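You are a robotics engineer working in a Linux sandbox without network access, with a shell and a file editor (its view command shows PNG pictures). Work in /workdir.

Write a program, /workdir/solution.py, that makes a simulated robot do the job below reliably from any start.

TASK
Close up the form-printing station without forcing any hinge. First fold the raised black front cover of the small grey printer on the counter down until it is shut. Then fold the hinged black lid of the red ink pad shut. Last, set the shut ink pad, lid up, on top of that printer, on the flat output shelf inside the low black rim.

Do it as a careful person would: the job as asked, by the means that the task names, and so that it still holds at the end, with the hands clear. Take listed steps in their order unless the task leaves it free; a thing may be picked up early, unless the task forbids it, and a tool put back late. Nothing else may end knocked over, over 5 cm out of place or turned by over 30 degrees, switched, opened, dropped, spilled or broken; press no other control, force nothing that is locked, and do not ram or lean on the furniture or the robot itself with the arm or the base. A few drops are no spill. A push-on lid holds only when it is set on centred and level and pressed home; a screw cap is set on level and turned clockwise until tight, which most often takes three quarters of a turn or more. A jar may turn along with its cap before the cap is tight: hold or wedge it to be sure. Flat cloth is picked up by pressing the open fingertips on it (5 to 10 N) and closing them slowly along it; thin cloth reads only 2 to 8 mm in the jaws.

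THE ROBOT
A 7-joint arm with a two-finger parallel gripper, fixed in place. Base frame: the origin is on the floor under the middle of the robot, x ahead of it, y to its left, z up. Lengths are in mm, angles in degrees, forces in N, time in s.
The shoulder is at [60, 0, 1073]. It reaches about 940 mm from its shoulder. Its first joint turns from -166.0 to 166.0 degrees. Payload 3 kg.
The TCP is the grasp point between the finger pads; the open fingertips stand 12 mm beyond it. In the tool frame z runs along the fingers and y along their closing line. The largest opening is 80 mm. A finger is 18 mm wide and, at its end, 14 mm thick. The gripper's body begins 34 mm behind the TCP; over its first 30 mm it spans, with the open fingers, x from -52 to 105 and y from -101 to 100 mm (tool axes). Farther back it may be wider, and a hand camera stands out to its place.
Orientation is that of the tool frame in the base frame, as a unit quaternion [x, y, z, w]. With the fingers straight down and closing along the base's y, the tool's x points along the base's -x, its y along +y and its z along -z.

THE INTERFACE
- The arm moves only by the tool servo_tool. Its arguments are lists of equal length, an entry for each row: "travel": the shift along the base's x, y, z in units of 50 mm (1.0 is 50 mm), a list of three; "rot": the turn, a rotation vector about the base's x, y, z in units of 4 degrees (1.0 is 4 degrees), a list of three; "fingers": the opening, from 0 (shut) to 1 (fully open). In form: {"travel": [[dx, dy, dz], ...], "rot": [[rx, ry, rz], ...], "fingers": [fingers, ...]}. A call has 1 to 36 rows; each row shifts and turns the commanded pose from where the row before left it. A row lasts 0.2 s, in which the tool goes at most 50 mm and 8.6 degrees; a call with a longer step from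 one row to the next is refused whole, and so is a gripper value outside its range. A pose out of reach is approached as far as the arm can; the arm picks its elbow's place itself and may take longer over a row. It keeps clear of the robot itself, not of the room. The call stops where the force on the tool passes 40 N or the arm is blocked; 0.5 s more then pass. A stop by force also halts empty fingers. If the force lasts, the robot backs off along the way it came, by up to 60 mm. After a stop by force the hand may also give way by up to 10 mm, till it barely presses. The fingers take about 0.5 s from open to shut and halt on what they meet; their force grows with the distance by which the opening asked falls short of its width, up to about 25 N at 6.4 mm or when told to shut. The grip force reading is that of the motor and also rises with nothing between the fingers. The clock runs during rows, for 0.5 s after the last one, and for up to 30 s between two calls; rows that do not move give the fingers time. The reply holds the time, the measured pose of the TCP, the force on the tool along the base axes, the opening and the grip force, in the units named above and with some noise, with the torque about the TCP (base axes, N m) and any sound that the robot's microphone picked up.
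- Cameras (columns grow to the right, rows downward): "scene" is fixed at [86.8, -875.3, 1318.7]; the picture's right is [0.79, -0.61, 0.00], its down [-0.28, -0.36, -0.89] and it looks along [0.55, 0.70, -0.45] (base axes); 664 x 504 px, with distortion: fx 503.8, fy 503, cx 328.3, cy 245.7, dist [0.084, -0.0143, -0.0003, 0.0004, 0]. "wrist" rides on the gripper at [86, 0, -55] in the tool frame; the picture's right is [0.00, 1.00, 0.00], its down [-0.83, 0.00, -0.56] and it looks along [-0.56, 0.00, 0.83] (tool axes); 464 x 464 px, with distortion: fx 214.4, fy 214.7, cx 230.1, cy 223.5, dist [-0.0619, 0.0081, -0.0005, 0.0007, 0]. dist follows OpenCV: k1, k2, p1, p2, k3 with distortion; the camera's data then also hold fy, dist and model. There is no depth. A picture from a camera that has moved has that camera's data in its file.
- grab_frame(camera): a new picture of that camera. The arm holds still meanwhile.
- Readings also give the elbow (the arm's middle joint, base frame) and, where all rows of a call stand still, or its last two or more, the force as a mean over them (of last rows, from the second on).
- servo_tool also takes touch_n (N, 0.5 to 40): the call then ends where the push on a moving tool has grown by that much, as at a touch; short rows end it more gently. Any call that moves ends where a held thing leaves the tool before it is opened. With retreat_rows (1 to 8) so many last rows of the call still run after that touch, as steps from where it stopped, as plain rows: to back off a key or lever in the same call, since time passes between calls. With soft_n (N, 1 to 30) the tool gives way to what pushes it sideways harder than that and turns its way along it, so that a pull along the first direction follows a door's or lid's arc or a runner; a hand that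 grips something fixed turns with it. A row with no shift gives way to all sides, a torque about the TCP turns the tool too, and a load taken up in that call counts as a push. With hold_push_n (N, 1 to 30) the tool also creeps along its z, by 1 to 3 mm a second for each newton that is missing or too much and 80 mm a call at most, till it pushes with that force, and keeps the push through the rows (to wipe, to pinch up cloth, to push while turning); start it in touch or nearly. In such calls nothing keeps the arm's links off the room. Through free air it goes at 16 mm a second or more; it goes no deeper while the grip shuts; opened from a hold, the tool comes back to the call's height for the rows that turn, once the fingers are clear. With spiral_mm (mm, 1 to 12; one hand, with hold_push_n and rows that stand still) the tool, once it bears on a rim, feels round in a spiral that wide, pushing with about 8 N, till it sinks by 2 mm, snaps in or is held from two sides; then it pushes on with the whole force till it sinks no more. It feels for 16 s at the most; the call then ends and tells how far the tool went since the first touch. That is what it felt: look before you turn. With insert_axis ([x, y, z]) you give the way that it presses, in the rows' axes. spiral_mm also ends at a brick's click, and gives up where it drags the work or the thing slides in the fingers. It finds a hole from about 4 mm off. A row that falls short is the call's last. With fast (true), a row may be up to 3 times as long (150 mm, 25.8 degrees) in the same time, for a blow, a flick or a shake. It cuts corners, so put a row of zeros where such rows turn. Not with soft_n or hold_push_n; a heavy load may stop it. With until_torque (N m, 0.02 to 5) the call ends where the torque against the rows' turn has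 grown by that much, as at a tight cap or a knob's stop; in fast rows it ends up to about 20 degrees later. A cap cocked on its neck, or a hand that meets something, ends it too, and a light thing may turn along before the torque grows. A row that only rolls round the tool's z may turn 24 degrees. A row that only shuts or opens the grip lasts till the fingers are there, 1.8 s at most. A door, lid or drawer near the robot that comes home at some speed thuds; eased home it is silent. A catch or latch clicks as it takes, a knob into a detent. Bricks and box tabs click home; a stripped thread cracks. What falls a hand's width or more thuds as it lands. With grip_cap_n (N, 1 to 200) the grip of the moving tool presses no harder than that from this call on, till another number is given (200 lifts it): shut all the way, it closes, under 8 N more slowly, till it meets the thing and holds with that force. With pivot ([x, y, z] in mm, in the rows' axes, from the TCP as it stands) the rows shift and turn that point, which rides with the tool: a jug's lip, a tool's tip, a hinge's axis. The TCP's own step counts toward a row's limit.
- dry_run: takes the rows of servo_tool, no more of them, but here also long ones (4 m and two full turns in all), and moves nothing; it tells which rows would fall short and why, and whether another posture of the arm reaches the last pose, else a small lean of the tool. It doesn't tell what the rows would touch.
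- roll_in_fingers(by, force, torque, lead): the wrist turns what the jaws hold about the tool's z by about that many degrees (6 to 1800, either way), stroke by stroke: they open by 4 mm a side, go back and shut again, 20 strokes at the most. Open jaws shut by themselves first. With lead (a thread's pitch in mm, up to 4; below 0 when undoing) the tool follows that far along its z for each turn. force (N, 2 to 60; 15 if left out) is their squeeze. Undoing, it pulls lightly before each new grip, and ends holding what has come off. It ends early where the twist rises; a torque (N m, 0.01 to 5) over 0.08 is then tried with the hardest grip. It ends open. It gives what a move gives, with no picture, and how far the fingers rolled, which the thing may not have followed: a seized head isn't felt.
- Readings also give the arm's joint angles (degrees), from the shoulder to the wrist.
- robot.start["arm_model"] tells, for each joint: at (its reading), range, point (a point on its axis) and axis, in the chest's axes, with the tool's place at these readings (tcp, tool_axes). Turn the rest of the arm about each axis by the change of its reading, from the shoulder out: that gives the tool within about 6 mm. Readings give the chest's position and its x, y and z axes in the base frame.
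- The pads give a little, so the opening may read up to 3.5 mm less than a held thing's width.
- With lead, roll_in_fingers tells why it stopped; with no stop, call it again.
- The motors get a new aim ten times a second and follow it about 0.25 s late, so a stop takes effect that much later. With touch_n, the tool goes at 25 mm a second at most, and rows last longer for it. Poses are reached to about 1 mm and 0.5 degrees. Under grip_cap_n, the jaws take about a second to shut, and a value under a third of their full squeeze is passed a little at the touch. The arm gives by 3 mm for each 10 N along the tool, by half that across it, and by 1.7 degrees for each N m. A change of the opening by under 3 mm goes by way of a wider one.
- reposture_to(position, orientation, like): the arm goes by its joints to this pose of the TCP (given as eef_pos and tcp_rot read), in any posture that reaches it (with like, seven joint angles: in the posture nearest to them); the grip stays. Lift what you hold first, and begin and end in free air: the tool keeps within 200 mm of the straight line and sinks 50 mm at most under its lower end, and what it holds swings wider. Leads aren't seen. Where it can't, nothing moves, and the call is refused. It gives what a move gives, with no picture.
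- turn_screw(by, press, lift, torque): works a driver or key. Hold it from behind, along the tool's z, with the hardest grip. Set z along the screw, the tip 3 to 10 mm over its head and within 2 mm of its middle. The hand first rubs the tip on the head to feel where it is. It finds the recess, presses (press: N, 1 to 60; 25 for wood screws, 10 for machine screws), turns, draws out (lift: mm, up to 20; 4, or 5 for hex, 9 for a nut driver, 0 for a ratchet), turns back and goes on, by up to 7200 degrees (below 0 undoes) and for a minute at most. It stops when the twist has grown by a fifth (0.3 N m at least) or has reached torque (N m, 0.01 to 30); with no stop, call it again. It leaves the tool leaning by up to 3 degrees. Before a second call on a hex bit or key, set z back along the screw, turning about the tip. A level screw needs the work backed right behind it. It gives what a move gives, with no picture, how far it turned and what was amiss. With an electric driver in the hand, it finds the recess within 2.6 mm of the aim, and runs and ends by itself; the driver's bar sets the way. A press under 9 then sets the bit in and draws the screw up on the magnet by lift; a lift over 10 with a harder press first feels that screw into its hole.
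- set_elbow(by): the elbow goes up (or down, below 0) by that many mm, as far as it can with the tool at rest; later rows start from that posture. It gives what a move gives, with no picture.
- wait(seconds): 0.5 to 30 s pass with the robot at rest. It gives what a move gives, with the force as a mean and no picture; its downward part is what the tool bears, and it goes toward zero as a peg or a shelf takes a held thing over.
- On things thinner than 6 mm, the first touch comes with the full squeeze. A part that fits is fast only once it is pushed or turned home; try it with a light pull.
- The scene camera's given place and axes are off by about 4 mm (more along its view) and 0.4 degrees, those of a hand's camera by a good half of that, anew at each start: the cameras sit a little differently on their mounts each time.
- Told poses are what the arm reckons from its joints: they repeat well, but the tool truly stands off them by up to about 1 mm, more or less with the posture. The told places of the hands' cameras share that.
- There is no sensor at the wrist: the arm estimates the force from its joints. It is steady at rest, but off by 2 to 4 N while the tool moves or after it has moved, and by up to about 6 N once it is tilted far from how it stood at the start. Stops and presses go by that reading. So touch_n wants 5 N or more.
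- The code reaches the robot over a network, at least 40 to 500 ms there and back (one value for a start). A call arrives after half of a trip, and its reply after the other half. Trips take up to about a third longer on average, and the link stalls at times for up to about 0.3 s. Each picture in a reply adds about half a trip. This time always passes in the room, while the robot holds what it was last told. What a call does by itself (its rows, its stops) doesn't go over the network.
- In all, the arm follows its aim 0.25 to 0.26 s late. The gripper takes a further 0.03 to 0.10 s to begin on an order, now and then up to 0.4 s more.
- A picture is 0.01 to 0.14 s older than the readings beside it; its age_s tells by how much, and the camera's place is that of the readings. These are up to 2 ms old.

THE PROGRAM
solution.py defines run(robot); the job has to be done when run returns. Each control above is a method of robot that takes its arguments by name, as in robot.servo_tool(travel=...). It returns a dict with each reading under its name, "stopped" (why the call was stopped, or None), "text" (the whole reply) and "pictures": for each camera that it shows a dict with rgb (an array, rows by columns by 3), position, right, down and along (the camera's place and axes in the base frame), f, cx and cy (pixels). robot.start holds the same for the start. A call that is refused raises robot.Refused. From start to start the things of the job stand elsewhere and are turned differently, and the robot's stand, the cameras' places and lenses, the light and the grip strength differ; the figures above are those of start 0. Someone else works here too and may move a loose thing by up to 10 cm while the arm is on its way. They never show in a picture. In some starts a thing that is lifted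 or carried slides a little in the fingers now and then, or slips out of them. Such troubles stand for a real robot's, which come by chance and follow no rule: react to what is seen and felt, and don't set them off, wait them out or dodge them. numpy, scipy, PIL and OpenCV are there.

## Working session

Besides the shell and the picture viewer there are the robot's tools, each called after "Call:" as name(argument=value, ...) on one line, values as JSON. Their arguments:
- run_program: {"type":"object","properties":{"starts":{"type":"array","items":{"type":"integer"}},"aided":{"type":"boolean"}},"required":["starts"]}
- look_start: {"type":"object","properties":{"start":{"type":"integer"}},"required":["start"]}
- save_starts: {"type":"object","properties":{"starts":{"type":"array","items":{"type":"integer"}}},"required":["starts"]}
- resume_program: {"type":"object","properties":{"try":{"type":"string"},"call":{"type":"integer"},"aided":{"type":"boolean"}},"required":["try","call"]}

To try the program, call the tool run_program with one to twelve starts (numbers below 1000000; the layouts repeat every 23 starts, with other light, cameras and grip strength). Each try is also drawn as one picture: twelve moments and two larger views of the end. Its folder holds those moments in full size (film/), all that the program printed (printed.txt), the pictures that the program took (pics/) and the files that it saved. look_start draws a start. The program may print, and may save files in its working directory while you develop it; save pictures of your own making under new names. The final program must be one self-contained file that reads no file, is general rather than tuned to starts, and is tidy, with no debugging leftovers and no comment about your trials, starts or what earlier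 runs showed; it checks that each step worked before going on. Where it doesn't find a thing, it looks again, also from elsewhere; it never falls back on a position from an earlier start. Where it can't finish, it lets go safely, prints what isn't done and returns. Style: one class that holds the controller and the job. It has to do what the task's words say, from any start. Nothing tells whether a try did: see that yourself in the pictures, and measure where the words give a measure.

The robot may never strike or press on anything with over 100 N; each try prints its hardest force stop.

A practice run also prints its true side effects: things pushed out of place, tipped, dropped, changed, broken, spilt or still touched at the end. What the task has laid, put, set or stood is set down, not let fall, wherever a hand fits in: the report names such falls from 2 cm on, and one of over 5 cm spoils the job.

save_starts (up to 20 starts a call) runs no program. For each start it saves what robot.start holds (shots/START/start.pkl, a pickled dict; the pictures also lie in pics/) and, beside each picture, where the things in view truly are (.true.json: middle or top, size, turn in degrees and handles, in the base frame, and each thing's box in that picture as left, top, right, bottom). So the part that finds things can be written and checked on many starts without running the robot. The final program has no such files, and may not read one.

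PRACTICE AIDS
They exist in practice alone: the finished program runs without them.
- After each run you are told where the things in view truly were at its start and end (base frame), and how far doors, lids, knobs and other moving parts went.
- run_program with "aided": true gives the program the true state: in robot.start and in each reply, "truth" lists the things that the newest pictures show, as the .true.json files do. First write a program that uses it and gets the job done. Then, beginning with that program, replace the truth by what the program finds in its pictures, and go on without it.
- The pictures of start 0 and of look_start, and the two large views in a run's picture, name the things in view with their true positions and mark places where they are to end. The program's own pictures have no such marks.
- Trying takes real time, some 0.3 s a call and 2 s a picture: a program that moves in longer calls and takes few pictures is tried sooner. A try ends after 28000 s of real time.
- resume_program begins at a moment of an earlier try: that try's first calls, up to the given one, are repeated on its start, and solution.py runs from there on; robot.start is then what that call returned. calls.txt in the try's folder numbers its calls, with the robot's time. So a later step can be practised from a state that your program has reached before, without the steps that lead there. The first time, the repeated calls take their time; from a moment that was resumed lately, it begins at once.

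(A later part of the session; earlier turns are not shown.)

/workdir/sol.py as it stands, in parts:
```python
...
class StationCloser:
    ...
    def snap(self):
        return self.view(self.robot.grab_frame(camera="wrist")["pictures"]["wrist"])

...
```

Call:
run_program(starts=[100,101,102,103,104,105,106,107,108,109,110,111])

```text
start 100: the program ran to its end; ended at 164 s after 57 calls; force stops 0; side effects: none; picture: runs/025_start100/film.png
truly, at the start (base frame, mm): printer cover middle [270.0, -752.0, 937.0], turned to 80.0 degrees (shut 0.0, open 135.0); ink pad lid middle [144.0, -673.0, 802.0], turned to 105.1 degrees (shut 0.0, open 178.0); ink pad middle [92.0, -674.0, 766.0], turned -89.0 degrees; printer output shelf top [460.0, -750.0, 931.0], turned -180.0 degrees; printer power switch middle [235.0, -586.0, 789.0], turned to -12.0 degrees (shut -12.0, open 12.0); paper guide middle [242.0, -674.0, 813.0], slid to 0.0 (shut 0.0, open 34.0)
truly, at the end (base frame, mm): printer cover middle [298.0, -752.0, 871.0], turned to -0.0 degrees (shut 0.0, open 135.0); ink pad lid middle [452.0, -726.0, 945.0], turned to -0.0 degrees (shut 0.0, open 178.0); ink pad middle [452.0, -726.0, 937.0], turned 90.0 degrees; printer output shelf top [460.0, -750.0, 931.0], turned 180.0 degrees; form printer middle [361.0, -763.0, 857.0], turned 180.0 degrees; paper guide middle [243.0, -674.0, 813.0], slid to 0.0 (shut 0.0, open 34.0); printer power switch middle [235.0, -586.0, 789.0], turned to -12.0 degrees (shut -12.0, open 12.0); print key middle [480.0, -930.0, 932.0], slid to -0.0 (shut 0.0, open 2.0); form printer plug middle [565.0, -994.0, 1060.0], turned 180.0 degrees
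truly, parts that move: printer cover turns from 0 (shut) to 135 (open) degrees: 80 at the start, -0 to 80 on the way, -0 at the end; ink pad lid turns from 0 (shut) to 178 (open) degrees: 105.1 at the start, -0 to 105.1 on the way, -0 at the end; printer power switch turns from -12 (shut) to 12 (open) degrees: -12 at the start, -12 to -12 on the way, -12 at the end; paper guide slides from 0 (shut) to 34 (open) mm: 0 at the start, 0 to 0 on the way, 0 at the end; print key slides from 0 (shut) to 2 (open) mm: -0 at the start, -0 to -0 on the way, -0 at the end; copier lid turns from 0 (shut) to 80 (open) degrees: -0 at the start, -0 to -0 on the way, -0 at the end; copy key slides from 0 (shut) to 2 (open) mm: -0 at the start, -0 to -0 on the way, -0 at the end
Done: the cover and the ink pad are shut, and the pad lies on the output shelf.

start 101: the program ran to its end; ended at 157 s after 56 calls; force stops 0; side effects: none; picture: runs/025_start101/film.png
truly, at the start (base frame, mm): printer cover middle [340.0, 722.0, 937.0], turned to 80.0 degrees (shut 0.0, open 135.0); ink pad lid middle [341.0, 550.0, 802.0], turned to 105.1 degrees (shut 0.0, open 178.0); ink pad middle [390.0, 533.0, 766.0], turned 71.0 degrees; printer output shelf top [205.0, 856.0, 931.0], turned -45.0 degrees; top sheet of the pile middle [594.0, 646.0, 1030.0], its own corners [[419.0, 662.0, 1005.0], [598.0, 472.0, 1056.0], [768.0, 630.0, 1058.0], [588.0, 823.0, 1027.0]], 100% lying open; fish skin crisp middle [456.0, 428.0, 798.0], turned -108.0 degrees; wad of forms middle [588.0, 641.0, 1014.0], turned -45.0 degrees; fish skin crisp middle [469.0, 386.0, 793.0], turned -153.0 degrees; fish skin crisp middle [489.0, 440.0, 802.0], turned -127.0 degrees; fish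 skin crisp middle [453.0, 351.0, 784.0], turned -99.0 degrees; fish skin crisp middle [467.0, 461.0, 797.0], turned -110.0 degrees; fish skin crisp middle [490.0, 414.0, 797.0], turned -103.0 degrees; fish skin crisp middle [450.0, 406.0, 781.0], turned -96.0 degrees; fish skin crisp middle [473.0, 416.0, 789.0], turned -127.0 degrees; fish skin crisp middle [453.0, 363.0, 781.0], turned -92.0 degrees; fish skin crisp middle [507.0, 421.0, 803.0], turned -108.0 degrees
truly, at the end (base frame, mm): printer cover middle [320.0, 743.0, 871.0], turned to -0.0 degrees (shut 0.0, open 135.0); ink pad lid middle [212.0, 848.0, 945.0], turned to -0.0 degrees (shut 0.0, open 178.0); ink pad middle [212.0, 848.0, 937.0], turned -136.0 degrees; printer output shelf top [205.0, 856.0, 931.0], turned -45.0 degrees; form printer middle [284.0, 795.0, 857.0], turned -45.0 degrees; paper guide middle [305.0, 648.0, 813.0], slid to 0.0 (shut 0.0, open 34.0); printer power switch middle [248.0, 581.0, 789.0], turned to -12.0 degrees (shut -12.0, open 12.0); print key middle [318.0, 997.0, 932.0], slid to -0.0 (shut 0.0, open 2.0); form printer plug middle [303.0, 1103.0, 1060.0], turned -45.0 degrees
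truly, parts that move: printer cover turns from 0 (shut) to 135 (open) degrees: 80 at the start, -0 to 80 on the way, -0 at the end; ink pad lid turns from 0 (shut) to 178 (open) degrees: 105.1 at the start, -0 to 105.1 on the way, -0 at the end; paper guide slides from 0 (shut) to 34 (open) mm: 0 at the start, 0 to 0 on the way, 0 at the end; printer power switch turns from -12 (shut) to 12 (open) degrees: -12 at the start, -12 to -12 on the way, -12 at the end; print key slides from 0 (shut) to 2 (open) mm: -0 at the start, -0 to -0 on the way, -0 at the end; copier lid turns from 0 (shut) to 80 (open) degrees: -0 at the start, -0 to -0 on the way, -0 at the end
Done: the cover and the ink pad are shut, and the pad lies on the output shelf.

start 102: the program ran to its end; ended at 226 s after 76 calls; force stops 0; side effects: none; picture: runs/025_start102/film.png
truly, at the start (base frame, mm): printer cover middle [752.0, 170.0, 937.0], turned to 80.0 degrees (shut 0.0, open 135.0); ink pad lid middle [648.0, 54.0, 802.0], turned to 105.1 degrees (shut 0.0, open 178.0); ink pad middle [662.0, 4.0, 766.0], turned 15.0 degrees; printer output shelf top [750.0, 360.0, 931.0], turned -90.0 degrees; copy key middle [310.0, 620.0, 986.0], slid to -0.0 (shut 0.0, open 2.0)
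truly, at the end (base frame, mm): printer cover middle [752.0, 198.0, 871.0], turned to -0.0 degrees (shut 0.0, open 135.0); ink pad lid middle [750.0, 351.0, 945.0], turned to -0.0 degrees (shut 0.0, open 178.0); ink pad middle [750.0, 351.0, 937.0], turned 179.0 degrees; printer output shelf top [750.0, 360.0, 931.0], turned -90.0 degrees; form printer middle [763.0, 261.0, 857.0], turned -90.0 degrees; print key middle [930.0, 380.0, 932.0], slid to -0.0 (shut 0.0, open 2.0); form printer plug middle [994.0, 465.0, 1060.0], turned -90.0 degrees; paper guide middle [674.0, 142.0, 813.0], slid to 0.0 (shut 0.0, open 34.0); printer power switch middle [586.0, 135.0, 789.0], turned to -12.0 degrees (shut -12.0, open 12.0); form printer cord middle [969.0, 461.0, 859.0]; wad of forms middle [869.0, -64.0, 1014.0], turned -90.0 degrees; top sheet of the pile middle [877.0, -64.0, 1030.0], its own corners [[765.0, 71.0, 1005.0], [757.0, -190.0, 1056.0], [988.0, -198.0, 1058.0], [997.0, 66.0, 1027.0]], 100% lying open; wad of forms middle [886.0, -64.0, 999.0], turned -90.0 degrees
truly, parts that move: printer cover turns from 0 (shut) to 135 (open) degrees: 80 at the start, -0 to 80 on the way, -0 at the end; ink pad lid turns from 0 (shut) to 178 (open) degrees: 105.1 at the start, -0 to 105.1 on the way, -0 at the end; copy key slides from 0 (shut) to 2 (open) mm: -0 at the start, -0 to -0 on the way, -0 at the end; paper guide slides from 0 (shut) to 34 (open) mm: 0 at the start, 0 to 0 on the way, 0 at the end; printer power switch turns from -12 (shut) to 12 (open) degrees: -12 at the start, -12 to -12 on the way, -12 at the end; print key slides from 0 (shut) to 2 (open) mm: -0 at the start, -0 to -0 on the way, -0 at the end; copier lid turns from 0 (shut) to 80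 (open) degrees: -0 at the start, -0 to -0 on the way, -0 at the end
Done: the cover and the ink pad are shut, and the pad lies on the output shelf.
The pad left the fingers on the way and looks alike either way up: check that its lid is on top.

start 103: the program ran to its end; ended at 144 s after 46 calls; force stops 0; side effects: none; picture: runs/025_start103/film.png
truly, at the start (base frame, mm): printer cover middle [341.0, 722.0, 937.0], turned to 80.0 degrees (shut 0.0, open 135.0); ink pad lid middle [341.0, 516.0, 802.0], turned to 105.1 degrees (shut 0.0, open 178.0); ink pad middle [385.0, 543.0, 766.0], turned 122.0 degrees; printer output shelf top [205.0, 856.0, 931.0], turned -45.0 degrees
truly, at the end (base frame, mm): printer cover middle [320.0, 743.0, 871.0], turned to -0.0 degrees (shut 0.0, open 135.0); ink pad lid middle [211.0, 850.0, 945.0], turned to -0.0 degrees (shut 0.0, open 178.0); ink pad middle [211.0, 850.0, 937.0], turned 45.0 degrees; printer output shelf top [205.0, 856.0, 931.0], turned -45.0 degrees; form printer middle [284.0, 795.0, 857.0], turned -45.0 degrees; paper guide middle [305.0, 648.0, 813.0], slid to 0.0 (shut 0.0, open 34.0); printer power switch middle [248.0, 581.0, 789.0], turned to -12.0 degrees (shut -12.0, open 12.0); print key middle [318.0, 997.0, 932.0], slid to -0.0 (shut 0.0, open 2.0); copy key middle [-290.0, 728.0, 986.0], slid to -0.0 (shut 0.0, open 2.0); form printer plug middle [303.0, 1102.0, 1060.0], turned -45.0 degrees
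truly, parts that move: printer cover turns from 0 (shut) to 135 (open) degrees: 80 at the start, -0 to 80 on the way, -0 at the end; ink pad lid turns from 0 (shut) to 178 (open) degrees: 105.1 at the start, -0 to 105.1 on the way, -0 at the end; paper guide slides from 0 (shut) to 34 (open) mm: 0 at the start, 0 to 0 on the way, 0 at the end; printer power switch turns from -12 (shut) to 12 (open) degrees: -12 at the start, -12 to -12 on the way, -12 at the end; print key slides from 0 (shut) to 2 (open) mm: -0 at the start, -0 to -0 on the way, -0 at the end; copy key slides from 0 (shut) to 2 (open) mm: -0 at the start, -0 to -0 on the way, -0 at the end
Done: the cover and the ink pad are shut, and the pad lies on the output shelf.

start 104: the program ran to its end; ended at 116 s after 36 calls; force stops 0; side effects: none; picture: runs/025_start104/film.png
truly, at the start (base frame, mm): printer cover middle [752.0, 270.0, 937.0], turned to 80.0 degrees (shut 0.0, open 135.0); ink pad lid middle [708.0, 104.0, 802.0], turned to 105.1 degrees (shut 0.0, open 178.0); ink pad middle [656.0, 103.0, 766.0], turned -89.0 degrees; printer output shelf top [750.0, 460.0, 931.0], turned -90.0 degrees; top sheet of the pile middle [877.0, 36.0, 1030.0], its own corners [[765.0, 171.0, 1005.0], [757.0, -90.0, 1056.0], [988.0, -98.0, 1058.0], [997.0, 166.0, 1027.0]], 100% lying open; wad of forms middle [869.0, 36.0, 1014.0], turned -90.0 degrees; fish skin crisp middle [605.0, -59.0, 793.0], turned 162.0 degrees; fish skin crisp middle [641.0, -94.0, 799.0], turned 166.0 degrees; fish skin crisp middle [656.0, -61.0, 803.0], turned -153.0 degrees; wad of forms middle [886.0, 36.0, 999.0], turned -90.0 degrees; fish skin crisp middle [625.0, -20.0, 798.0],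 turned -153.0 degrees; fish skin crisp middle [639.0, -54.0, 797.0], turned -148.0 degrees; fish skin crisp middle [569.0, -72.0, 784.0], turned -144.0 degrees; fish skin crisp middle [656.0, -35.0, 802.0], turned -172.0 degrees; fish skin crisp middle [655.0, -67.0, 796.0], turned -159.0 degrees; fish skin crisp middle [577.0, -64.0, 781.0], turned -137.0 degrees
truly, at the end (base frame, mm): printer cover middle [752.0, 298.0, 871.0], turned to -0.0 degrees (shut 0.0, open 135.0); ink pad lid middle [751.0, 452.0, 945.0], turned to -0.0 degrees (shut 0.0, open 178.0); ink pad middle [751.0, 452.0, 937.0], turned 0.0 degrees; printer output shelf top [750.0, 460.0, 931.0], turned -90.0 degrees; form printer middle [763.0, 361.0, 857.0], turned -90.0 degrees; paper guide middle [674.0, 242.0, 813.0], slid to 0.0 (shut 0.0, open 34.0); printer power switch middle [586.0, 235.0, 789.0], turned to -12.0 degrees (shut -12.0, open 12.0); print key middle [930.0, 480.0, 932.0], slid to -0.0 (shut 0.0, open 2.0); form printer plug middle [994.0, 565.0, 1060.0], turned -90.0 degrees
truly, parts that move: printer cover turns from 0 (shut) to 135 (open) degrees: 80 at the start, -0 to 80 on the way, -0 at the end; ink pad lid turns from 0 (shut) to 178 (open) degrees: 105.1 at the start, -0 to 105.1 on the way, -0 at the end; paper guide slides from 0 (shut) to 34 (open) mm: 0 at the start, 0 to 0 on the way, 0 at the end; printer power switch turns from -12 (shut) to 12 (open) degrees: -12 at the start, -12 to -12 on the way, -12 at the end; print key slides from 0 (shut) to 2 (open) mm: -0 at the start, -0 to -0 on the way, -0 at the end; copy key slides from 0 (shut) to 2 (open) mm: -0 at the start, -0 to -0 on the way, -0 at the end
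Done: the cover and the ink pad are shut, and the pad lies on the output shelf.

start 105: the program ran to its end; ended at 161 s after 56 calls; force stops 0; side effects: none; picture: runs/025_start105/film.png
truly, at the start (base frame, mm): printer cover middle [752.0, 170.0, 937.0], turned to 80.0 degrees (shut 0.0, open 135.0); ink pad lid middle [650.0, -29.0, 802.0], turned to 105.1 degrees (shut 0.0, open 178.0); ink pad middle [640.0, 22.0, 766.0], turned -169.0 degrees; printer output shelf top [750.0, 360.0, 931.0], turned -90.0 degrees; fish skin crisp middle [569.0, -172.0, 784.0], turned -144.0 degrees; fish skin crisp middle [605.0, -159.0, 793.0], turned 162.0 degrees; fish skin crisp middle [577.0, -164.0, 781.0], turned -137.0 degrees; fish skin crisp middle [625.0, -120.0, 798.0], turned -153.0 degrees; fish skin crisp middle [608.0, -174.0, 784.0], turned 178.0 degrees; fish skin crisp middle [641.0, -194.0, 799.0], turned 166.0 degrees; fish skin crisp middle [639.0, -154.0, 797.0], turned -148.0 degrees; wrapped sweet middle [595.0, -269.0, 788.0], turned -132.0 degrees; fish skin crisp middle [605.0, -131.0, 781.0], turned -141.0 degrees; fish skin crisp middle [628.0, -141.0, 789.0], turned -172.0 degrees; fish skin crisp middle [631.0, -166.0, 789.0], turned 172.0 degrees; fish skin crisp middle [656.0, -161.0, 803.0], turned -153.0 degrees
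truly, at the end (base frame, mm): printer cover middle [752.0, 198.0, 871.0], turned to -0.0 degrees (shut 0.0, open 135.0); ink pad lid middle [728.0, 352.0, 945.0], turned to -0.0 degrees (shut 0.0, open 178.0); ink pad middle [728.0, 352.0, 937.0], turned -180.0 degrees; printer output shelf top [750.0, 360.0, 931.0], turned -90.0 degrees; form printer middle [763.0, 261.0, 857.0], turned -90.0 degrees; print key middle [930.0, 380.0, 932.0], slid to -0.0 (shut 0.0, open 2.0); form printer plug middle [994.0, 465.0, 1060.0], turned -90.0 degrees; paper guide middle [674.0, 143.0, 813.0], slid to 0.0 (shut 0.0, open 34.0); printer power switch middle [586.0, 135.0, 789.0], turned to -12.0 degrees (shut -12.0, open 12.0); form printer cord middle [969.0, 462.0, 859.0]; wad of forms middle [869.0, -63.0, 1014.0], turned -90.0 degrees; top sheet of the pile middle [877.0, -64.0, 1030.0], its own corners [[765.0, 71.0, 1005.0], [757.0, -190.0, 1056.0], [988.0, -198.0, 1058.0], [997.0, 66.0, 1027.0]], 100% lying open; wad of forms middle [886.0, -63.0, 999.0], turned -90.0 degrees
truly, parts that move: printer cover turns from 0 (shut) to 135 (open) degrees: 80 at the start, -0 to 80 on the way, -0 at the end; ink pad lid turns from 0 (shut) to 178 (open) degrees: 105.1 at the start, -0 to 105.1 on the way, -0 at the end; paper guide slides from 0 (shut) to 34 (open) mm: 0 at the start, 0 to 0 on the way, 0 at the end; printer power switch turns from -12 (shut) to 12 (open) degrees: -12 at the start, -12 to -12 on the way, -12 at the end; print key slides from 0 (shut) to 2 (open) mm: -0 at the start, -0 to -0 on the way, -0 at the end
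Done: the cover and the ink pad are shut, and the pad lies on the output shelf.

start 106: the program ran to its end; ended at 170 s after 46 calls; force stops 0; side effects: none; picture: runs/025_start106/film.png
truly, at the start (base frame, mm): printer cover middle [341.0, 722.0, 937.0], turned to 80.0 degrees (shut 0.0, open 135.0); ink pad lid middle [349.0, 523.0, 802.0], turned to 105.1 degrees (shut 0.0, open 178.0); ink pad middle [397.0, 540.0, 766.0], turned 110.0 degrees; printer output shelf top [205.0, 856.0, 931.0], turned -45.0 degrees
truly, at the end (base frame, mm): printer cover middle [320.0, 743.0, 871.0], turned to -0.0 degrees (shut 0.0, open 135.0); ink pad lid middle [195.0, 831.0, 945.0], turned to 0.0 degrees (shut 0.0, open 178.0); ink pad middle [195.0, 831.0, 937.0], turned 45.0 degrees; printer output shelf top [205.0, 856.0, 931.0], turned -45.0 degrees; form printer middle [284.0, 795.0, 857.0], turned -45.0 degrees; paper guide middle [305.0, 648.0, 813.0], slid to 0.0 (shut 0.0, open 34.0); print key middle [318.0, 997.0, 932.0], slid to -0.0 (shut 0.0, open 2.0)
truly, parts that move: printer cover turns from 0 (shut) to 135 (open) degrees: 80 at the start, -0 to 80 on the way, -0 at the end; ink pad lid turns from 0 (shut) to 178 (open) degrees: 105.1 at the start, -0 to 105.1 on the way, 0 at the end; paper guide slides from 0 (shut) to 34 (open) mm: 0 at the start, 0 to 0 on the way, 0 at the end; print key slides from 0 (shut) to 2 (open) mm: -0 at the start, -0 to -0 on the way, -0 at the end; printer power switch turns from -12 (shut) to 12 (open) degrees: -12 at the start, -12 to -12 on the way, -12 at the end; copier lid turns from 0 (shut) to 80 (open) degrees: -0 at the start, -0 to -0 on the way, -0 at the end
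Done: the cover and the ink pad are shut, and the pad lies on the output shelf.

start 107: the program ran to its end; ended at 233 s after 83 calls; force stops 0; side effects: none; picture: runs/025_start107/film.png
truly, at the start (base frame, mm): printer cover middle [341.0, 722.0, 937.0], turned to 80.0 degrees (shut 0.0, open 135.0); ink pad lid middle [378.0, 531.0, 802.0], turned to 105.1 degrees (shut 0.0, open 178.0); ink pad middle [423.0, 556.0, 766.0], turned 119.0 degrees; printer output shelf top [205.0, 856.0, 931.0], turned -45.0 degrees; fish skin crisp middle [453.0, 351.0, 784.0], turned -99.0 degrees; fish skin crisp middle [456.0, 428.0, 798.0], turned -108.0 degrees
truly, at the end (base frame, mm): printer cover middle [320.0, 743.0, 871.0], turned to -0.0 degrees (shut 0.0, open 135.0); ink pad lid middle [218.0, 856.0, 945.0], turned to 0.0 degrees (shut 0.0, open 178.0); ink pad middle [218.0, 856.0, 937.0], turned 45.0 degrees; printer output shelf top [205.0, 856.0, 931.0], turned -45.0 degrees; form printer middle [284.0, 795.0, 857.0], turned -45.0 degrees; paper guide middle [305.0, 648.0, 813.0], slid to 0.0 (shut 0.0, open 34.0); printer power switch middle [248.0, 581.0, 789.0], turned to -12.0 degrees (shut -12.0, open 12.0); print key middle [318.0, 997.0, 932.0], slid to -0.0 (shut 0.0, open 2.0); copy key middle [-290.0, 728.0, 986.0], slid to -0.0 (shut 0.0, open 2.0); form printer plug middle [303.0, 1102.0, 1060.0], turned -45.0 degrees
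truly, parts that move: printer cover turns from 0 (shut) to 135 (open) degrees: 80 at the start, -0 to 80 on the way, -0 at the end; ink pad lid turns from 0 (shut) to 178 (open) degrees: 105.1 at the start, -0 to 105.1 on the way, 0 at the end; paper guide slides from 0 (shut) to 34 (open) mm: 0 at the start, 0 to 0 on the way, 0 at the end; printer power switch turns from -12 (shut) to 12 (open) degrees: -12 at the start, -12 to -12 on the way, -12 at the end; print key slides from 0 (shut) to 2 (open) mm: -0 at the start, -0 to -0 on the way, -0 at the end; copy key slides from 0 (shut) to 2 (open) mm: -0 at the start, -0 to -0 on the way, -0 at the end
Done: the cover and the ink pad are shut, and the pad lies on the output shelf.

start 108: the program ran to its end; ended at 307 s after 103 calls; force stops 0; side effects: none; picture: runs/025_start108/film.png
truly, at the start (base frame, mm): printer cover middle [411.0, 723.0, 937.0], turned to 80.0 degrees (shut 0.0, open 135.0); ink pad lid middle [433.0, 498.0, 802.0], turned to 105.1 degrees (shut 0.0, open 178.0); ink pad middle [464.0, 539.0, 766.0], turned 143.0 degrees; printer output shelf top [275.0, 856.0, 931.0], turned -45.0 degrees; copy key middle [-219.0, 728.0, 986.0], slid to -0.0 (shut 0.0, open 2.0)
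truly, at the end (base frame, mm): printer cover middle [391.0, 743.0, 871.0], turned to -0.0 degrees (shut 0.0, open 135.0); ink pad lid middle [280.0, 849.0, 945.0], turned to 0.0 degrees (shut 0.0, open 178.0); ink pad middle [280.0, 849.0, 937.0], turned -135.0 degrees; printer output shelf top [275.0, 856.0, 931.0], turned -45.0 degrees; form printer middle [355.0, 795.0, 857.0], turned -45.0 degrees; paper guide middle [376.0, 648.0, 813.0], slid to 0.0 (shut 0.0, open 34.0); printer power switch middle [319.0, 581.0, 789.0], turned to -12.0 degrees (shut -12.0, open 12.0); print key middle [389.0, 997.0, 932.0], slid to -0.0 (shut 0.0, open 2.0); copy key middle [-219.0, 728.0, 986.0], slid to -0.0 (shut 0.0, open 2.0); form printer plug middle [374.0, 1103.0, 1060.0], turned -45.0 degrees
truly, parts that move: printer cover turns from 0 (shut) to 135 (open) degrees: 80 at the start, -0 to 80 on the way, -0 at the end; ink pad lid turns from 0 (shut) to 178 (open) degrees: 105.1 at the start, -0 to 105.1 on the way, 0 at the end; copy key slides from 0 (shut) to 2 (open) mm: -0 at the start, -0 to -0 on the way, -0 at the end; paper guide slides from 0 (shut) to 34 (open) mm: 0 at the start, 0 to 0 on the way, 0 at the end; printer power switch turns from -12 (shut) to 12 (open) degrees: -12 at the start, -12 to -12 on the way, -12 at the end; print key slides from 0 (shut) to 2 (open) mm: -0 at the start, -0 to -0 on the way, -0 at the end
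Done: the cover and the ink pad are shut, and the pad lies on the output shelf.
The pad left the fingers on the way and looks alike either way up: check that its lid is on top.

start 109: the program ran to its end; ended at 143 s after 42 calls; force stops 0; side effects: none; picture: runs/025_start109/film.png
truly, at the start (base frame, mm): printer cover middle [320.0, -752.0, 937.0], turned to 80.0 degrees (shut 0.0, open 135.0); ink pad lid middle [175.0, -676.0, 802.0], turned to 105.1 degrees (shut 0.0, open 178.0); ink pad middle [176.0, -624.0, 766.0], turned 179.0 degrees; printer output shelf top [510.0, -750.0, 931.0], turned -180.0 degrees
truly, at the end (base frame, mm): printer cover middle [348.0, -752.0, 871.0], turned to -0.0 degrees (shut 0.0, open 135.0); ink pad lid middle [500.0, -701.0, 945.0], turned to 0.0 degrees (shut 0.0, open 178.0); ink pad middle [500.0, -701.0, 937.0], turned 90.0 degrees; printer output shelf top [510.0, -750.0, 931.0], turned 180.0 degrees; form printer middle [411.0, -763.0, 857.0], turned 180.0 degrees; paper guide middle [293.0, -674.0, 813.0], slid to 0.0 (shut 0.0, open 34.0); printer power switch middle [285.0, -586.0, 789.0], turned to -12.0 degrees (shut -12.0, open 12.0); print key middle [530.0, -930.0, 932.0], slid to -0.0 (shut 0.0, open 2.0); copy key middle [770.0, -310.0, 986.0], slid to -0.0 (shut 0.0, open 2.0); form printer plug middle [615.0, -994.0, 1060.0], turned 180.0 degrees; copier lid middle [930.0, -584.0, 1005.0], turned to -0.0 degrees (shut 0.0, open 80.0); form printer cord middle [612.0, -969.0, 859.0]
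truly, parts that move: printer cover turns from 0 (shut) to 135 (open) degrees: 80 at the start, -0 to 80 on the way, -0 at the end; ink pad lid turns from 0 (shut) to 178 (open) degrees: 105.1 at the start, -0 to 105.1 on the way, 0 at the end; paper guide slides from 0 (shut) to 34 (open) mm: 0 at the start, 0 to 0 on the way, 0 at the end; printer power switch turns from -12 (shut) to 12 (open) degrees: -12 at the start, -12 to -12 on the way, -12 at the end; print key slides from 0 (shut) to 2 (open) mm: -0 at the start, -0 to -0 on the way, -0 at the end; copy key slides from 0 (shut) to 2 (open) mm: -0 at the start, -0 to -0 on the way, -0 at the end; copier lid turns from 0 (shut) to 80 (open) degrees: -0 at the start, -0 to -0 on the way, -0 at the end
Done: the cover and the ink pad are shut, and the pad lies on the output shelf.

start 110: the program ran to its end; ended at 153 s after 54 calls; force stops 0; side effects: none; picture: runs/025_start110/film.png
truly, at the start (base frame, mm): printer cover middle [341.0, 722.0, 937.0], turned to 80.0 degrees (shut 0.0, open 135.0); ink pad lid middle [354.0, 584.0, 802.0], turned to 105.1 degrees (shut 0.0, open 178.0); ink pad middle [387.0, 544.0, 766.0], turned 40.0 degrees; printer output shelf top [205.0, 856.0, 931.0], turned -45.0 degrees; printer power switch middle [248.0, 581.0, 789.0], turned to -12.0 degrees (shut -12.0, open 12.0); paper guide middle [305.0, 648.0, 813.0], slid to 0.0 (shut 0.0, open 34.0)
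truly, at the end (base frame, mm): printer cover middle [320.0, 743.0, 871.0], turned to -0.0 degrees (shut 0.0, open 135.0); ink pad lid middle [193.0, 833.0, 945.0], turned to 0.0 degrees (shut 0.0, open 178.0); ink pad middle [193.0, 833.0, 937.0], turned 45.0 degrees; printer output shelf top [205.0, 856.0, 931.0], turned -45.0 degrees; form printer middle [284.0, 795.0, 857.0], turned -45.0 degrees; paper guide middle [305.0, 648.0, 813.0], slid to 0.0 (shut 0.0, open 34.0); printer power switch middle [248.0, 581.0, 789.0], turned to -12.0 degrees (shut -12.0, open 12.0); print key middle [318.0, 997.0, 932.0], slid to -0.0 (shut 0.0, open 2.0); form printer plug middle [303.0, 1102.0, 1060.0], turned -45.0 degrees
truly, parts that move: printer cover turns from 0 (shut) to 135 (open) degrees: 80 at the start, -0 to 80 on the way, -0 at the end; ink pad lid turns from 0 (shut) to 178 (open) degrees: 105.1 at the start, -0 to 105.1 on the way, 0 at the end; printer power switch turns from -12 (shut) to 12 (open) degrees: -12 at the start, -12 to -12 on the way, -12 at the end; paper guide slides from 0 (shut) to 34 (open) mm: 0 at the start, 0 to 0 on the way, 0 at the end; print key slides from 0 (shut) to 2 (open) mm: -0 at the start, -0 to -0 on the way, -0 at the end; copier lid turns from 0 (shut) to 80 (open) degrees: -0 at the start, -0 to -0 on the way, -0 at the end
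Done: the cover and the ink pad are shut, and the pad lies on the output shelf.

start 111: the program ran to its end; ended at 158 s after 54 calls; force stops 0; side effects: none; picture: runs/025_start111/film.png
truly, at the start (base frame, mm): printer cover middle [341.0, 722.0, 937.0], turned to 80.0 degrees (shut 0.0, open 135.0); ink pad lid middle [394.0, 513.0, 802.0], turned to 105.1 degrees (shut 0.0, open 178.0); ink pad middle [371.0, 559.0, 766.0], turned -154.0 degrees; printer output shelf top [205.0, 856.0, 931.0], turned -45.0 degrees; fish skin crisp middle [456.0, 428.0, 798.0], turned -108.0 degrees; fish skin crisp middle [469.0, 386.0, 793.0], turned -153.0 degrees; fish skin crisp middle [453.0, 351.0, 784.0], turned -99.0 degrees; fish skin crisp middle [467.0, 461.0, 797.0], turned -110.0 degrees; fish skin crisp middle [450.0, 406.0, 781.0], turned -96.0 degrees; fish skin crisp middle [453.0, 363.0, 781.0], turned -92.0 degrees; fish skin crisp middle [489.0, 440.0, 802.0], turned -127.0 degrees; fish skin crisp middle [468.0, 441.0, 790.0], turned -117.0 degrees; fish skin crisp middle [473.0, 415.0, 789.0], turned -127.0 degrees; fish skin crisp middle [490.0, 414.0, 797.0], turned -103.0 degrees; fish skin crisp middle [507.0, 421.0, 803.0], turned -108.0 degrees; fish skin crisp middle [483.0, 378.0, 784.0], turned -137.0 degrees
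truly, at the end (base frame, mm): printer cover middle [320.0, 743.0, 871.0], turned to -0.0 degrees (shut 0.0, open 135.0); ink pad lid middle [211.0, 850.0, 945.0], turned to -0.0 degrees (shut 0.0, open 178.0); ink pad middle [211.0, 850.0, 937.0], turned -135.0 degrees; printer output shelf top [205.0, 856.0, 931.0], turned -45.0 degrees; form printer middle [284.0, 795.0, 857.0], turned -45.0 degrees; paper guide middle [305.0, 648.0, 813.0], slid to 0.0 (shut 0.0, open 34.0); printer power switch middle [248.0, 581.0, 789.0], turned to -12.0 degrees (shut -12.0, open 12.0); print key middle [318.0, 997.0, 932.0], slid to -0.0 (shut 0.0, open 2.0); copy key middle [-290.0, 728.0, 986.0], slid to -0.0 (shut 0.0, open 2.0); form printer plug middle [303.0, 1102.0, 1060.0], turned -45.0 degrees
truly, parts that move: printer cover turns from 0 (shut) to 135 (open) degrees: 80 at the start, -0 to 80 on the way, -0 at the end; ink pad lid turns from 0 (shut) to 178 (open) degrees: 105.1 at the start, -0 to 105.1 on the way, -0 at the end; paper guide slides from 0 (shut) to 34 (open) mm: 0 at the start, 0 to 0 on the way, 0 at the end; print key slides from 0 (shut) to 2 (open) mm: -0 at the start, -0 to -0 on the way, -0 at the end; printer power switch turns from -12 (shut) to 12 (open) degrees: -12 at the start, -12 to -12 on the way, -12 at the end; copy key slides from 0 (shut) to 2 (open) mm: -0 at the start, -0 to -0 on the way, -0 at the end
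Done: the cover and the ink pad are shut, and the pad lies on the output shelf.
```

View /workdir/runs/025_start108/film.png

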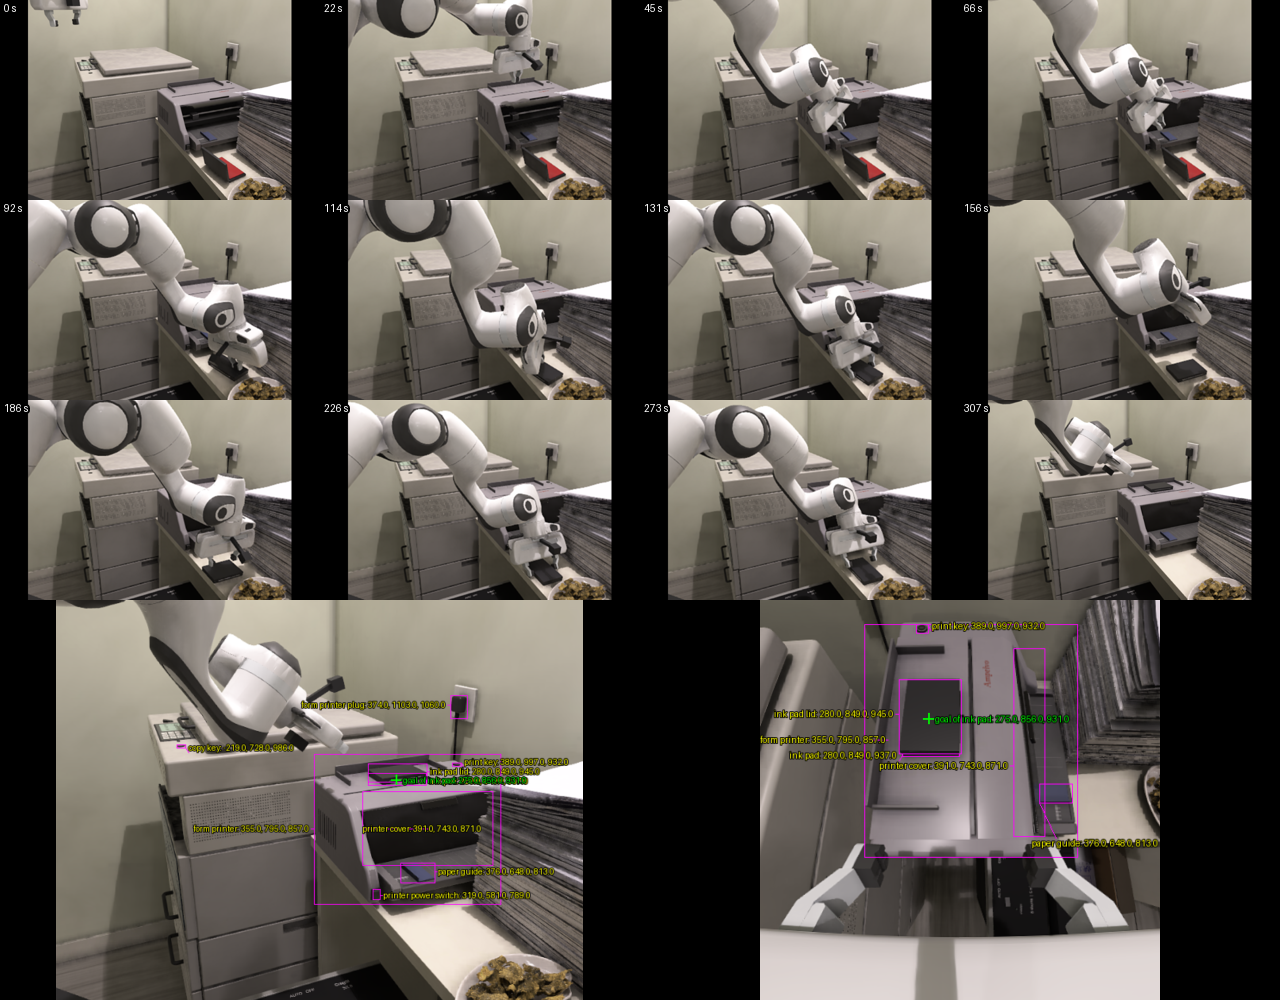

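```bash
cd /workdir && head -c 1200 runs/025_start108/calls.txt; echo; for s in 102 107 108; do echo == $s; tail -n +20 runs/025_start$s/calls.txt | cut -c1-110 | awk '{printf "%s | ", $0} END{print ""}' | sed 's/servo_tool/s/g; s/grab_frame/G/g' | cut -c1-3000; done
```

```text
1 9.6 s servo_tool
2 14.1 s servo_tool
3 14.6 s grab_frame
4 22.4 s servo_tool
5 24.7 s servo_tool
6 29.7 s servo_tool
7 34.5 s servo_tool
8 39.8 s servo_tool
9 41.8 s servo_tool
10 44.8 s servo_tool
11 45.2 s grab_frame
12 54.4 s servo_tool
13 54.8 s grab_frame
14 57.5 s servo_tool
15 57.9 s grab_frame
16 60.2 s servo_tool
17 65.2 s servo_tool
18 65.6 s grab_frame
19 74.2 s servo_tool
20 74.6 s grab_frame
21 77.3 s servo_tool
22 77.8 s grab_frame
23 85.8 s servo_tool
24 91.6 s servo_tool
25 93.8 s servo_tool
26 99.4 s servo_tool
27 99.8 s grab_frame
28 103.8 s servo_tool
29 104.2 s grab_frame
30 106.6 s servo_tool
31 109.8 s servo_tool
32 112.1 s servo_tool
33 113.9 s servo_tool
34 116.5 s servo_tool
35 116.9 s grab_frame
36 122.9 s servo_tool
37 125.3 s servo_tool
38 125.7 s grab_frame
39 127.6 s servo_tool
40 130.6 s servo_tool
41 132.5 s servo_tool
42 134.8 s servo_tool
43 137.2 s servo_tool
44 137.7 s grab_frame
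45 140.5 s servo_tool
46 142.8 s servo_tool
47 143.3 s grab_frame
48 145.1 s servo_tool
49 147.9 s servo_tool
50 149.9 s servo_tool
51 155.8 s servo_tool
52 158.2 s servo_tool
53 158.6 s grab_frame
54 165.8 s servo_tool
55 166.2 s grab_frame
56 168.7 s servo_tool
57 17
== 102
20 75.6 s s | 21 76.0 s G | 22 78.9 s set_elbow | 23 82.2 s s | 24 82.6 s G | 25 85.1 s s | 26 87.8 s s | 27 90.0 s s | 28 91.8 s s | 29 94.4 s s | 30 95.0 s G | 31 97.9 s set_elbow | 32 100.0 s s | 33 102.9 s s | 34 103.4 s G | 35 105.8 s s | 36 108.6 s s | 37 115.1 s s | 38 116.8 s s | 39 123.0 s s | 40 129.2 s s | 41 129.6 s G | 42 132.2 s s | 43 137.3 s s | 44 142.0 s s | 45 142.5 s G | 46 144.3 s s | 47 147.2 s s | 48 149.2 s s | 49 155.3 s s | 50 161.3 s s | 51 164.1 s s | 52 164.5 s G | 53 167.2 s s | 54 172.2 s s | 55 172.6 s G | 56 174.9 s s | 57 177.8 s s | 58 180.1 s s | 59 181.8 s s | 60 184.5 s s | 61 185.0 s G | 62 187.9 s s | 63 192.3 s s | 64 192.8 s G | 65 194.5 s s | 66 197.5 s s | 67 199.4 s s | 68 204.1 s s | 69 208.6 s s | 70 212.9 s s | 71 217.4 s s | 72 219.3 s s | 73 221.0 s s | 74 222.8 s s | 75 225.2 s s | 76 225.8 s G | 
== 107
20 78.4 s s | 21 78.7 s G | 22 81.2 s s | 23 81.5 s G | 24 88.9 s s | 25 93.3 s s | 26 95.3 s s | 27 101.1 s s | 28 101.3 s G | 29 103.5 s set_elbow | 30 106.6 s s | 31 106.9 s G | 32 109.0 s s | 33 112.1 s s | 34 115.3 s s | 35 116.8 s s | 36 119.0 s s | 37 119.3 s G | 38 121.4 s set_elbow | 39 123.9 s s | 40 129.3 s s | 41 129.5 s G | 42 131.7 s s | 43 134.0 s s | 44 135.4 s s | 45 136.9 s s | 46 141.5 s s | 47 141.8 s G | 48 143.7 s set_elbow | 49 148.6 s s | 50 148.9 s G | 51 151.0 s s | 52 153.6 s s | 53 154.8 s s | 54 156.3 s s | 55 160.9 s s | 56 161.1 s G | 57 163.1 s set_elbow | 58 168.1 s s | 59 168.3 s G | 60 170.4 s s | 61 172.8 s s | 62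 173.9 s s | 63 175.5 s s | 64 180.1 s s | 65 180.3 s G | 66 182.2 s set_elbow | 67 185.5 s s | 68 187.6 s s | 69 187.9 s G | 70 189.4 s s | 71 192.1 s s | 72 193.9 s s | 73 201.1 s s | 74 208.3 s s | 75 215.4 s s | 76 219.4 s s | 77 222.2 s s | 78 223.9 s s | 79 225.5 s s | 80 227.1 s s | 81 230.4 s s | 82 230.7 s G | 83 233.2 s set_elbow | 
== 108
20 74.6 s G | 21 77.3 s s | 22 77.8 s G | 23 85.8 s s | 24 91.6 s s | 25 93.8 s s | 26 99.4 s s | 27 99.8 s G | 28 103.8 s s | 29 104.2 s G | 30 106.6 s s | 31 109.8 s s | 32 112.1 s s | 33 113.9 s s | 34 116.5 s s | 35 116.9 s G | 36 122.9 s s | 37 125.3 s s | 38 125.7 s G | 39 127.6 s s | 40 130.6 s s | 41 132.5 s s | 42 134.8 s s | 43 137.2 s s | 44 137.7 s G | 45 140.5 s s | 46 142.8 s s | 47 143.3 s G | 48 145.1 s s | 49 147.9 s s | 50 149.9 s s | 51 155.8 s s | 52 158.2 s s | 53 158.6 s G | 54 165.8 s s | 55 166.2 s G | 56 168.7 s s | 57 171.8 s s | 58 173.7 s s | 59 175.4 s s | 60 179.8 s s | 61 180.2 s G | 62 183.1 s s | 63 186.2 s s | 64 186.6 s G | 65 189.1 s s | 66 192.2 s s | 67 200.1 s s | 68 201.8 s s | 69 204.6 s s | 70 205.0 s G | 71 214.4 s s | 72 220.9 s s | 73 221.4 s G | 74 223.5 s s | 75 226.4 s s | 76 228.4 s s | 77 234.4 s s | 78 236.8 s s | 79 237.3 s G | 80 239.9 s s | 81 244.9 s s | 82 245.4 s G | 83 247.8 s s | 84 250.4 s s | 85 258.1 s s | 86 259.9 s s | 87 262.6 s s | 88 263.1 s G | 89 265.7 s s | 90 270.8 s s | 91 271.2 s G | 92 273.0 s s | 93 276.0 s s | 94 278.0 s s | 95 284.1 s s | 96 290.0 s s | 97 294.3 s s | 98 298.1 s s | 99 300.0 s s | 100 301.8 s s | 101 303.4 s s | 102 306.2 s s | 103 306.6 s G | 
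```

```bash
cd /workdir && cp sol.py sol_v4.py && cat sol.py dbg.py > solution.py
```

```text
(no output)
```

Call:
run_program(starts=[107,108], aided=true)

```text
start 107: the program ran to its end; ended at 213 s after 75 calls; force stops 0; side effects: none; picture: runs/026_start107/film.png
truly, at the start (base frame, mm): printer cover middle [341.0, 722.0, 937.0], turned to 80.0 degrees (shut 0.0, open 135.0); ink pad lid middle [378.0, 531.0, 802.0], turned to 105.1 degrees (shut 0.0, open 178.0); ink pad middle [423.0, 556.0, 766.0], turned 119.0 degrees; printer output shelf top [205.0, 856.0, 931.0], turned -45.0 degrees; fish skin crisp middle [453.0, 351.0, 784.0], turned -99.0 degrees; fish skin crisp middle [456.0, 428.0, 798.0], turned -108.0 degrees
truly, at the end (base frame, mm): printer cover middle [320.0, 743.0, 871.0], turned to -0.0 degrees (shut 0.0, open 135.0); ink pad lid middle [212.0, 850.0, 945.0], turned to 0.9 degrees (shut 0.0, open 178.0); ink pad middle [212.0, 850.0, 937.0], turned 45.0 degrees; printer output shelf top [205.0, 856.0, 931.0], turned -45.0 degrees; form printer middle [284.0, 795.0, 857.0], turned -45.0 degrees; paper guide middle [305.0, 648.0, 813.0], slid to 0.0 (shut 0.0, open 34.0); printer power switch middle [248.0, 581.0, 789.0], turned to -12.0 degrees (shut -12.0, open 12.0); print key middle [318.0, 997.0, 932.0], slid to -0.0 (shut 0.0, open 2.0); copy key middle [-290.0, 728.0, 986.0], slid to -0.0 (shut 0.0, open 2.0); form printer plug middle [303.0, 1102.0, 1060.0], turned -45.0 degrees
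truly, parts that move: printer cover turns from 0 (shut) to 135 (open) degrees: 80 at the start, -0 to 80 on the way, -0 at the end; ink pad lid turns from 0 (shut) to 178 (open) degrees: 105.1 at the start, -0 to 105.1 on the way, 0.9 at the end; paper guide slides from 0 (shut) to 34 (open) mm: 0 at the start, 0 to 0 on the way, 0 at the end; printer power switch turns from -12 (shut) to 12 (open) degrees: -12 at the start, -12 to -12 on the way, -12 at the end; print key slides from 0 (shut) to 2 (open) mm: -0 at the start, -0 to -0 on the way, -0 at the end; copy key slides from 0 (shut) to 2 (open) mm: -0 at the start, -0 to -0 on the way, -0 at the end
Done: the cover and the ink pad are shut, and the pad lies on the output shelf.
The pad left the fingers on the way and looks alike either way up: check that its lid is on top.

start 108: the program ran to its end; ended at 252 s after 80 calls; force stops 0; side effects: none; picture: runs/026_start108/film.png
truly, at the start (base frame, mm): printer cover middle [411.0, 723.0, 937.0], turned to 80.0 degrees (shut 0.0, open 135.0); ink pad lid middle [433.0, 498.0, 802.0], turned to 105.1 degrees (shut 0.0, open 178.0); ink pad middle [464.0, 539.0, 766.0], turned 143.0 degrees; printer output shelf top [275.0, 856.0, 931.0], turned -45.0 degrees; copy key middle [-219.0, 728.0, 986.0], slid to -0.0 (shut 0.0, open 2.0)
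truly, at the end (base frame, mm): printer cover middle [391.0, 743.0, 871.0], turned to -0.0 degrees (shut 0.0, open 135.0); ink pad lid middle [262.0, 831.0, 945.0], turned to -0.0 degrees (shut 0.0, open 178.0); ink pad middle [262.0, 831.0, 937.0], turned 45.0 degrees; printer output shelf top [275.0, 856.0, 931.0], turned -45.0 degrees; form printer middle [355.0, 795.0, 857.0], turned -45.0 degrees; paper guide middle [376.0, 648.0, 813.0], slid to 0.0 (shut 0.0, open 34.0); printer power switch middle [319.0, 581.0, 789.0], turned to -12.0 degrees (shut -12.0, open 12.0); print key middle [389.0, 997.0, 932.0], slid to -0.0 (shut 0.0, open 2.0); copy key middle [-219.0, 728.0, 986.0], slid to -0.0 (shut 0.0, open 2.0); form printer plug middle [374.0, 1103.0, 1060.0], turned -45.0 degrees
truly, parts that move: printer cover turns from 0 (shut) to 135 (open) degrees: 80 at the start, -0 to 80 on the way, -0 at the end; ink pad lid turns from 0 (shut) to 178 (open) degrees: 105.1 at the start, -0 to 105.1 on the way, -0 at the end; copy key slides from 0 (shut) to 2 (open) mm: -0 at the start, -0 to -0 on the way, -0 at the end; paper guide slides from 0 (shut) to 34 (open) mm: 0 at the start, 0 to 0 on the way, 0 at the end; printer power switch turns from -12 (shut) to 12 (open) degrees: -12 at the start, -12 to -12 on the way, -12 at the end; print key slides from 0 (shut) to 2 (open) mm: -0 at the start, -0 to -0 on the way, -0 at the end; copier lid turns from 0 (shut) to 80 (open) degrees: -0 at the start, -0 to -0 on the way, -0 at the end
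Done: the cover and the ink pad are shut, and the pad lies on the output shelf.
The pad left the fingers on the way and looks alike either way up: check that its lid is on top.
```

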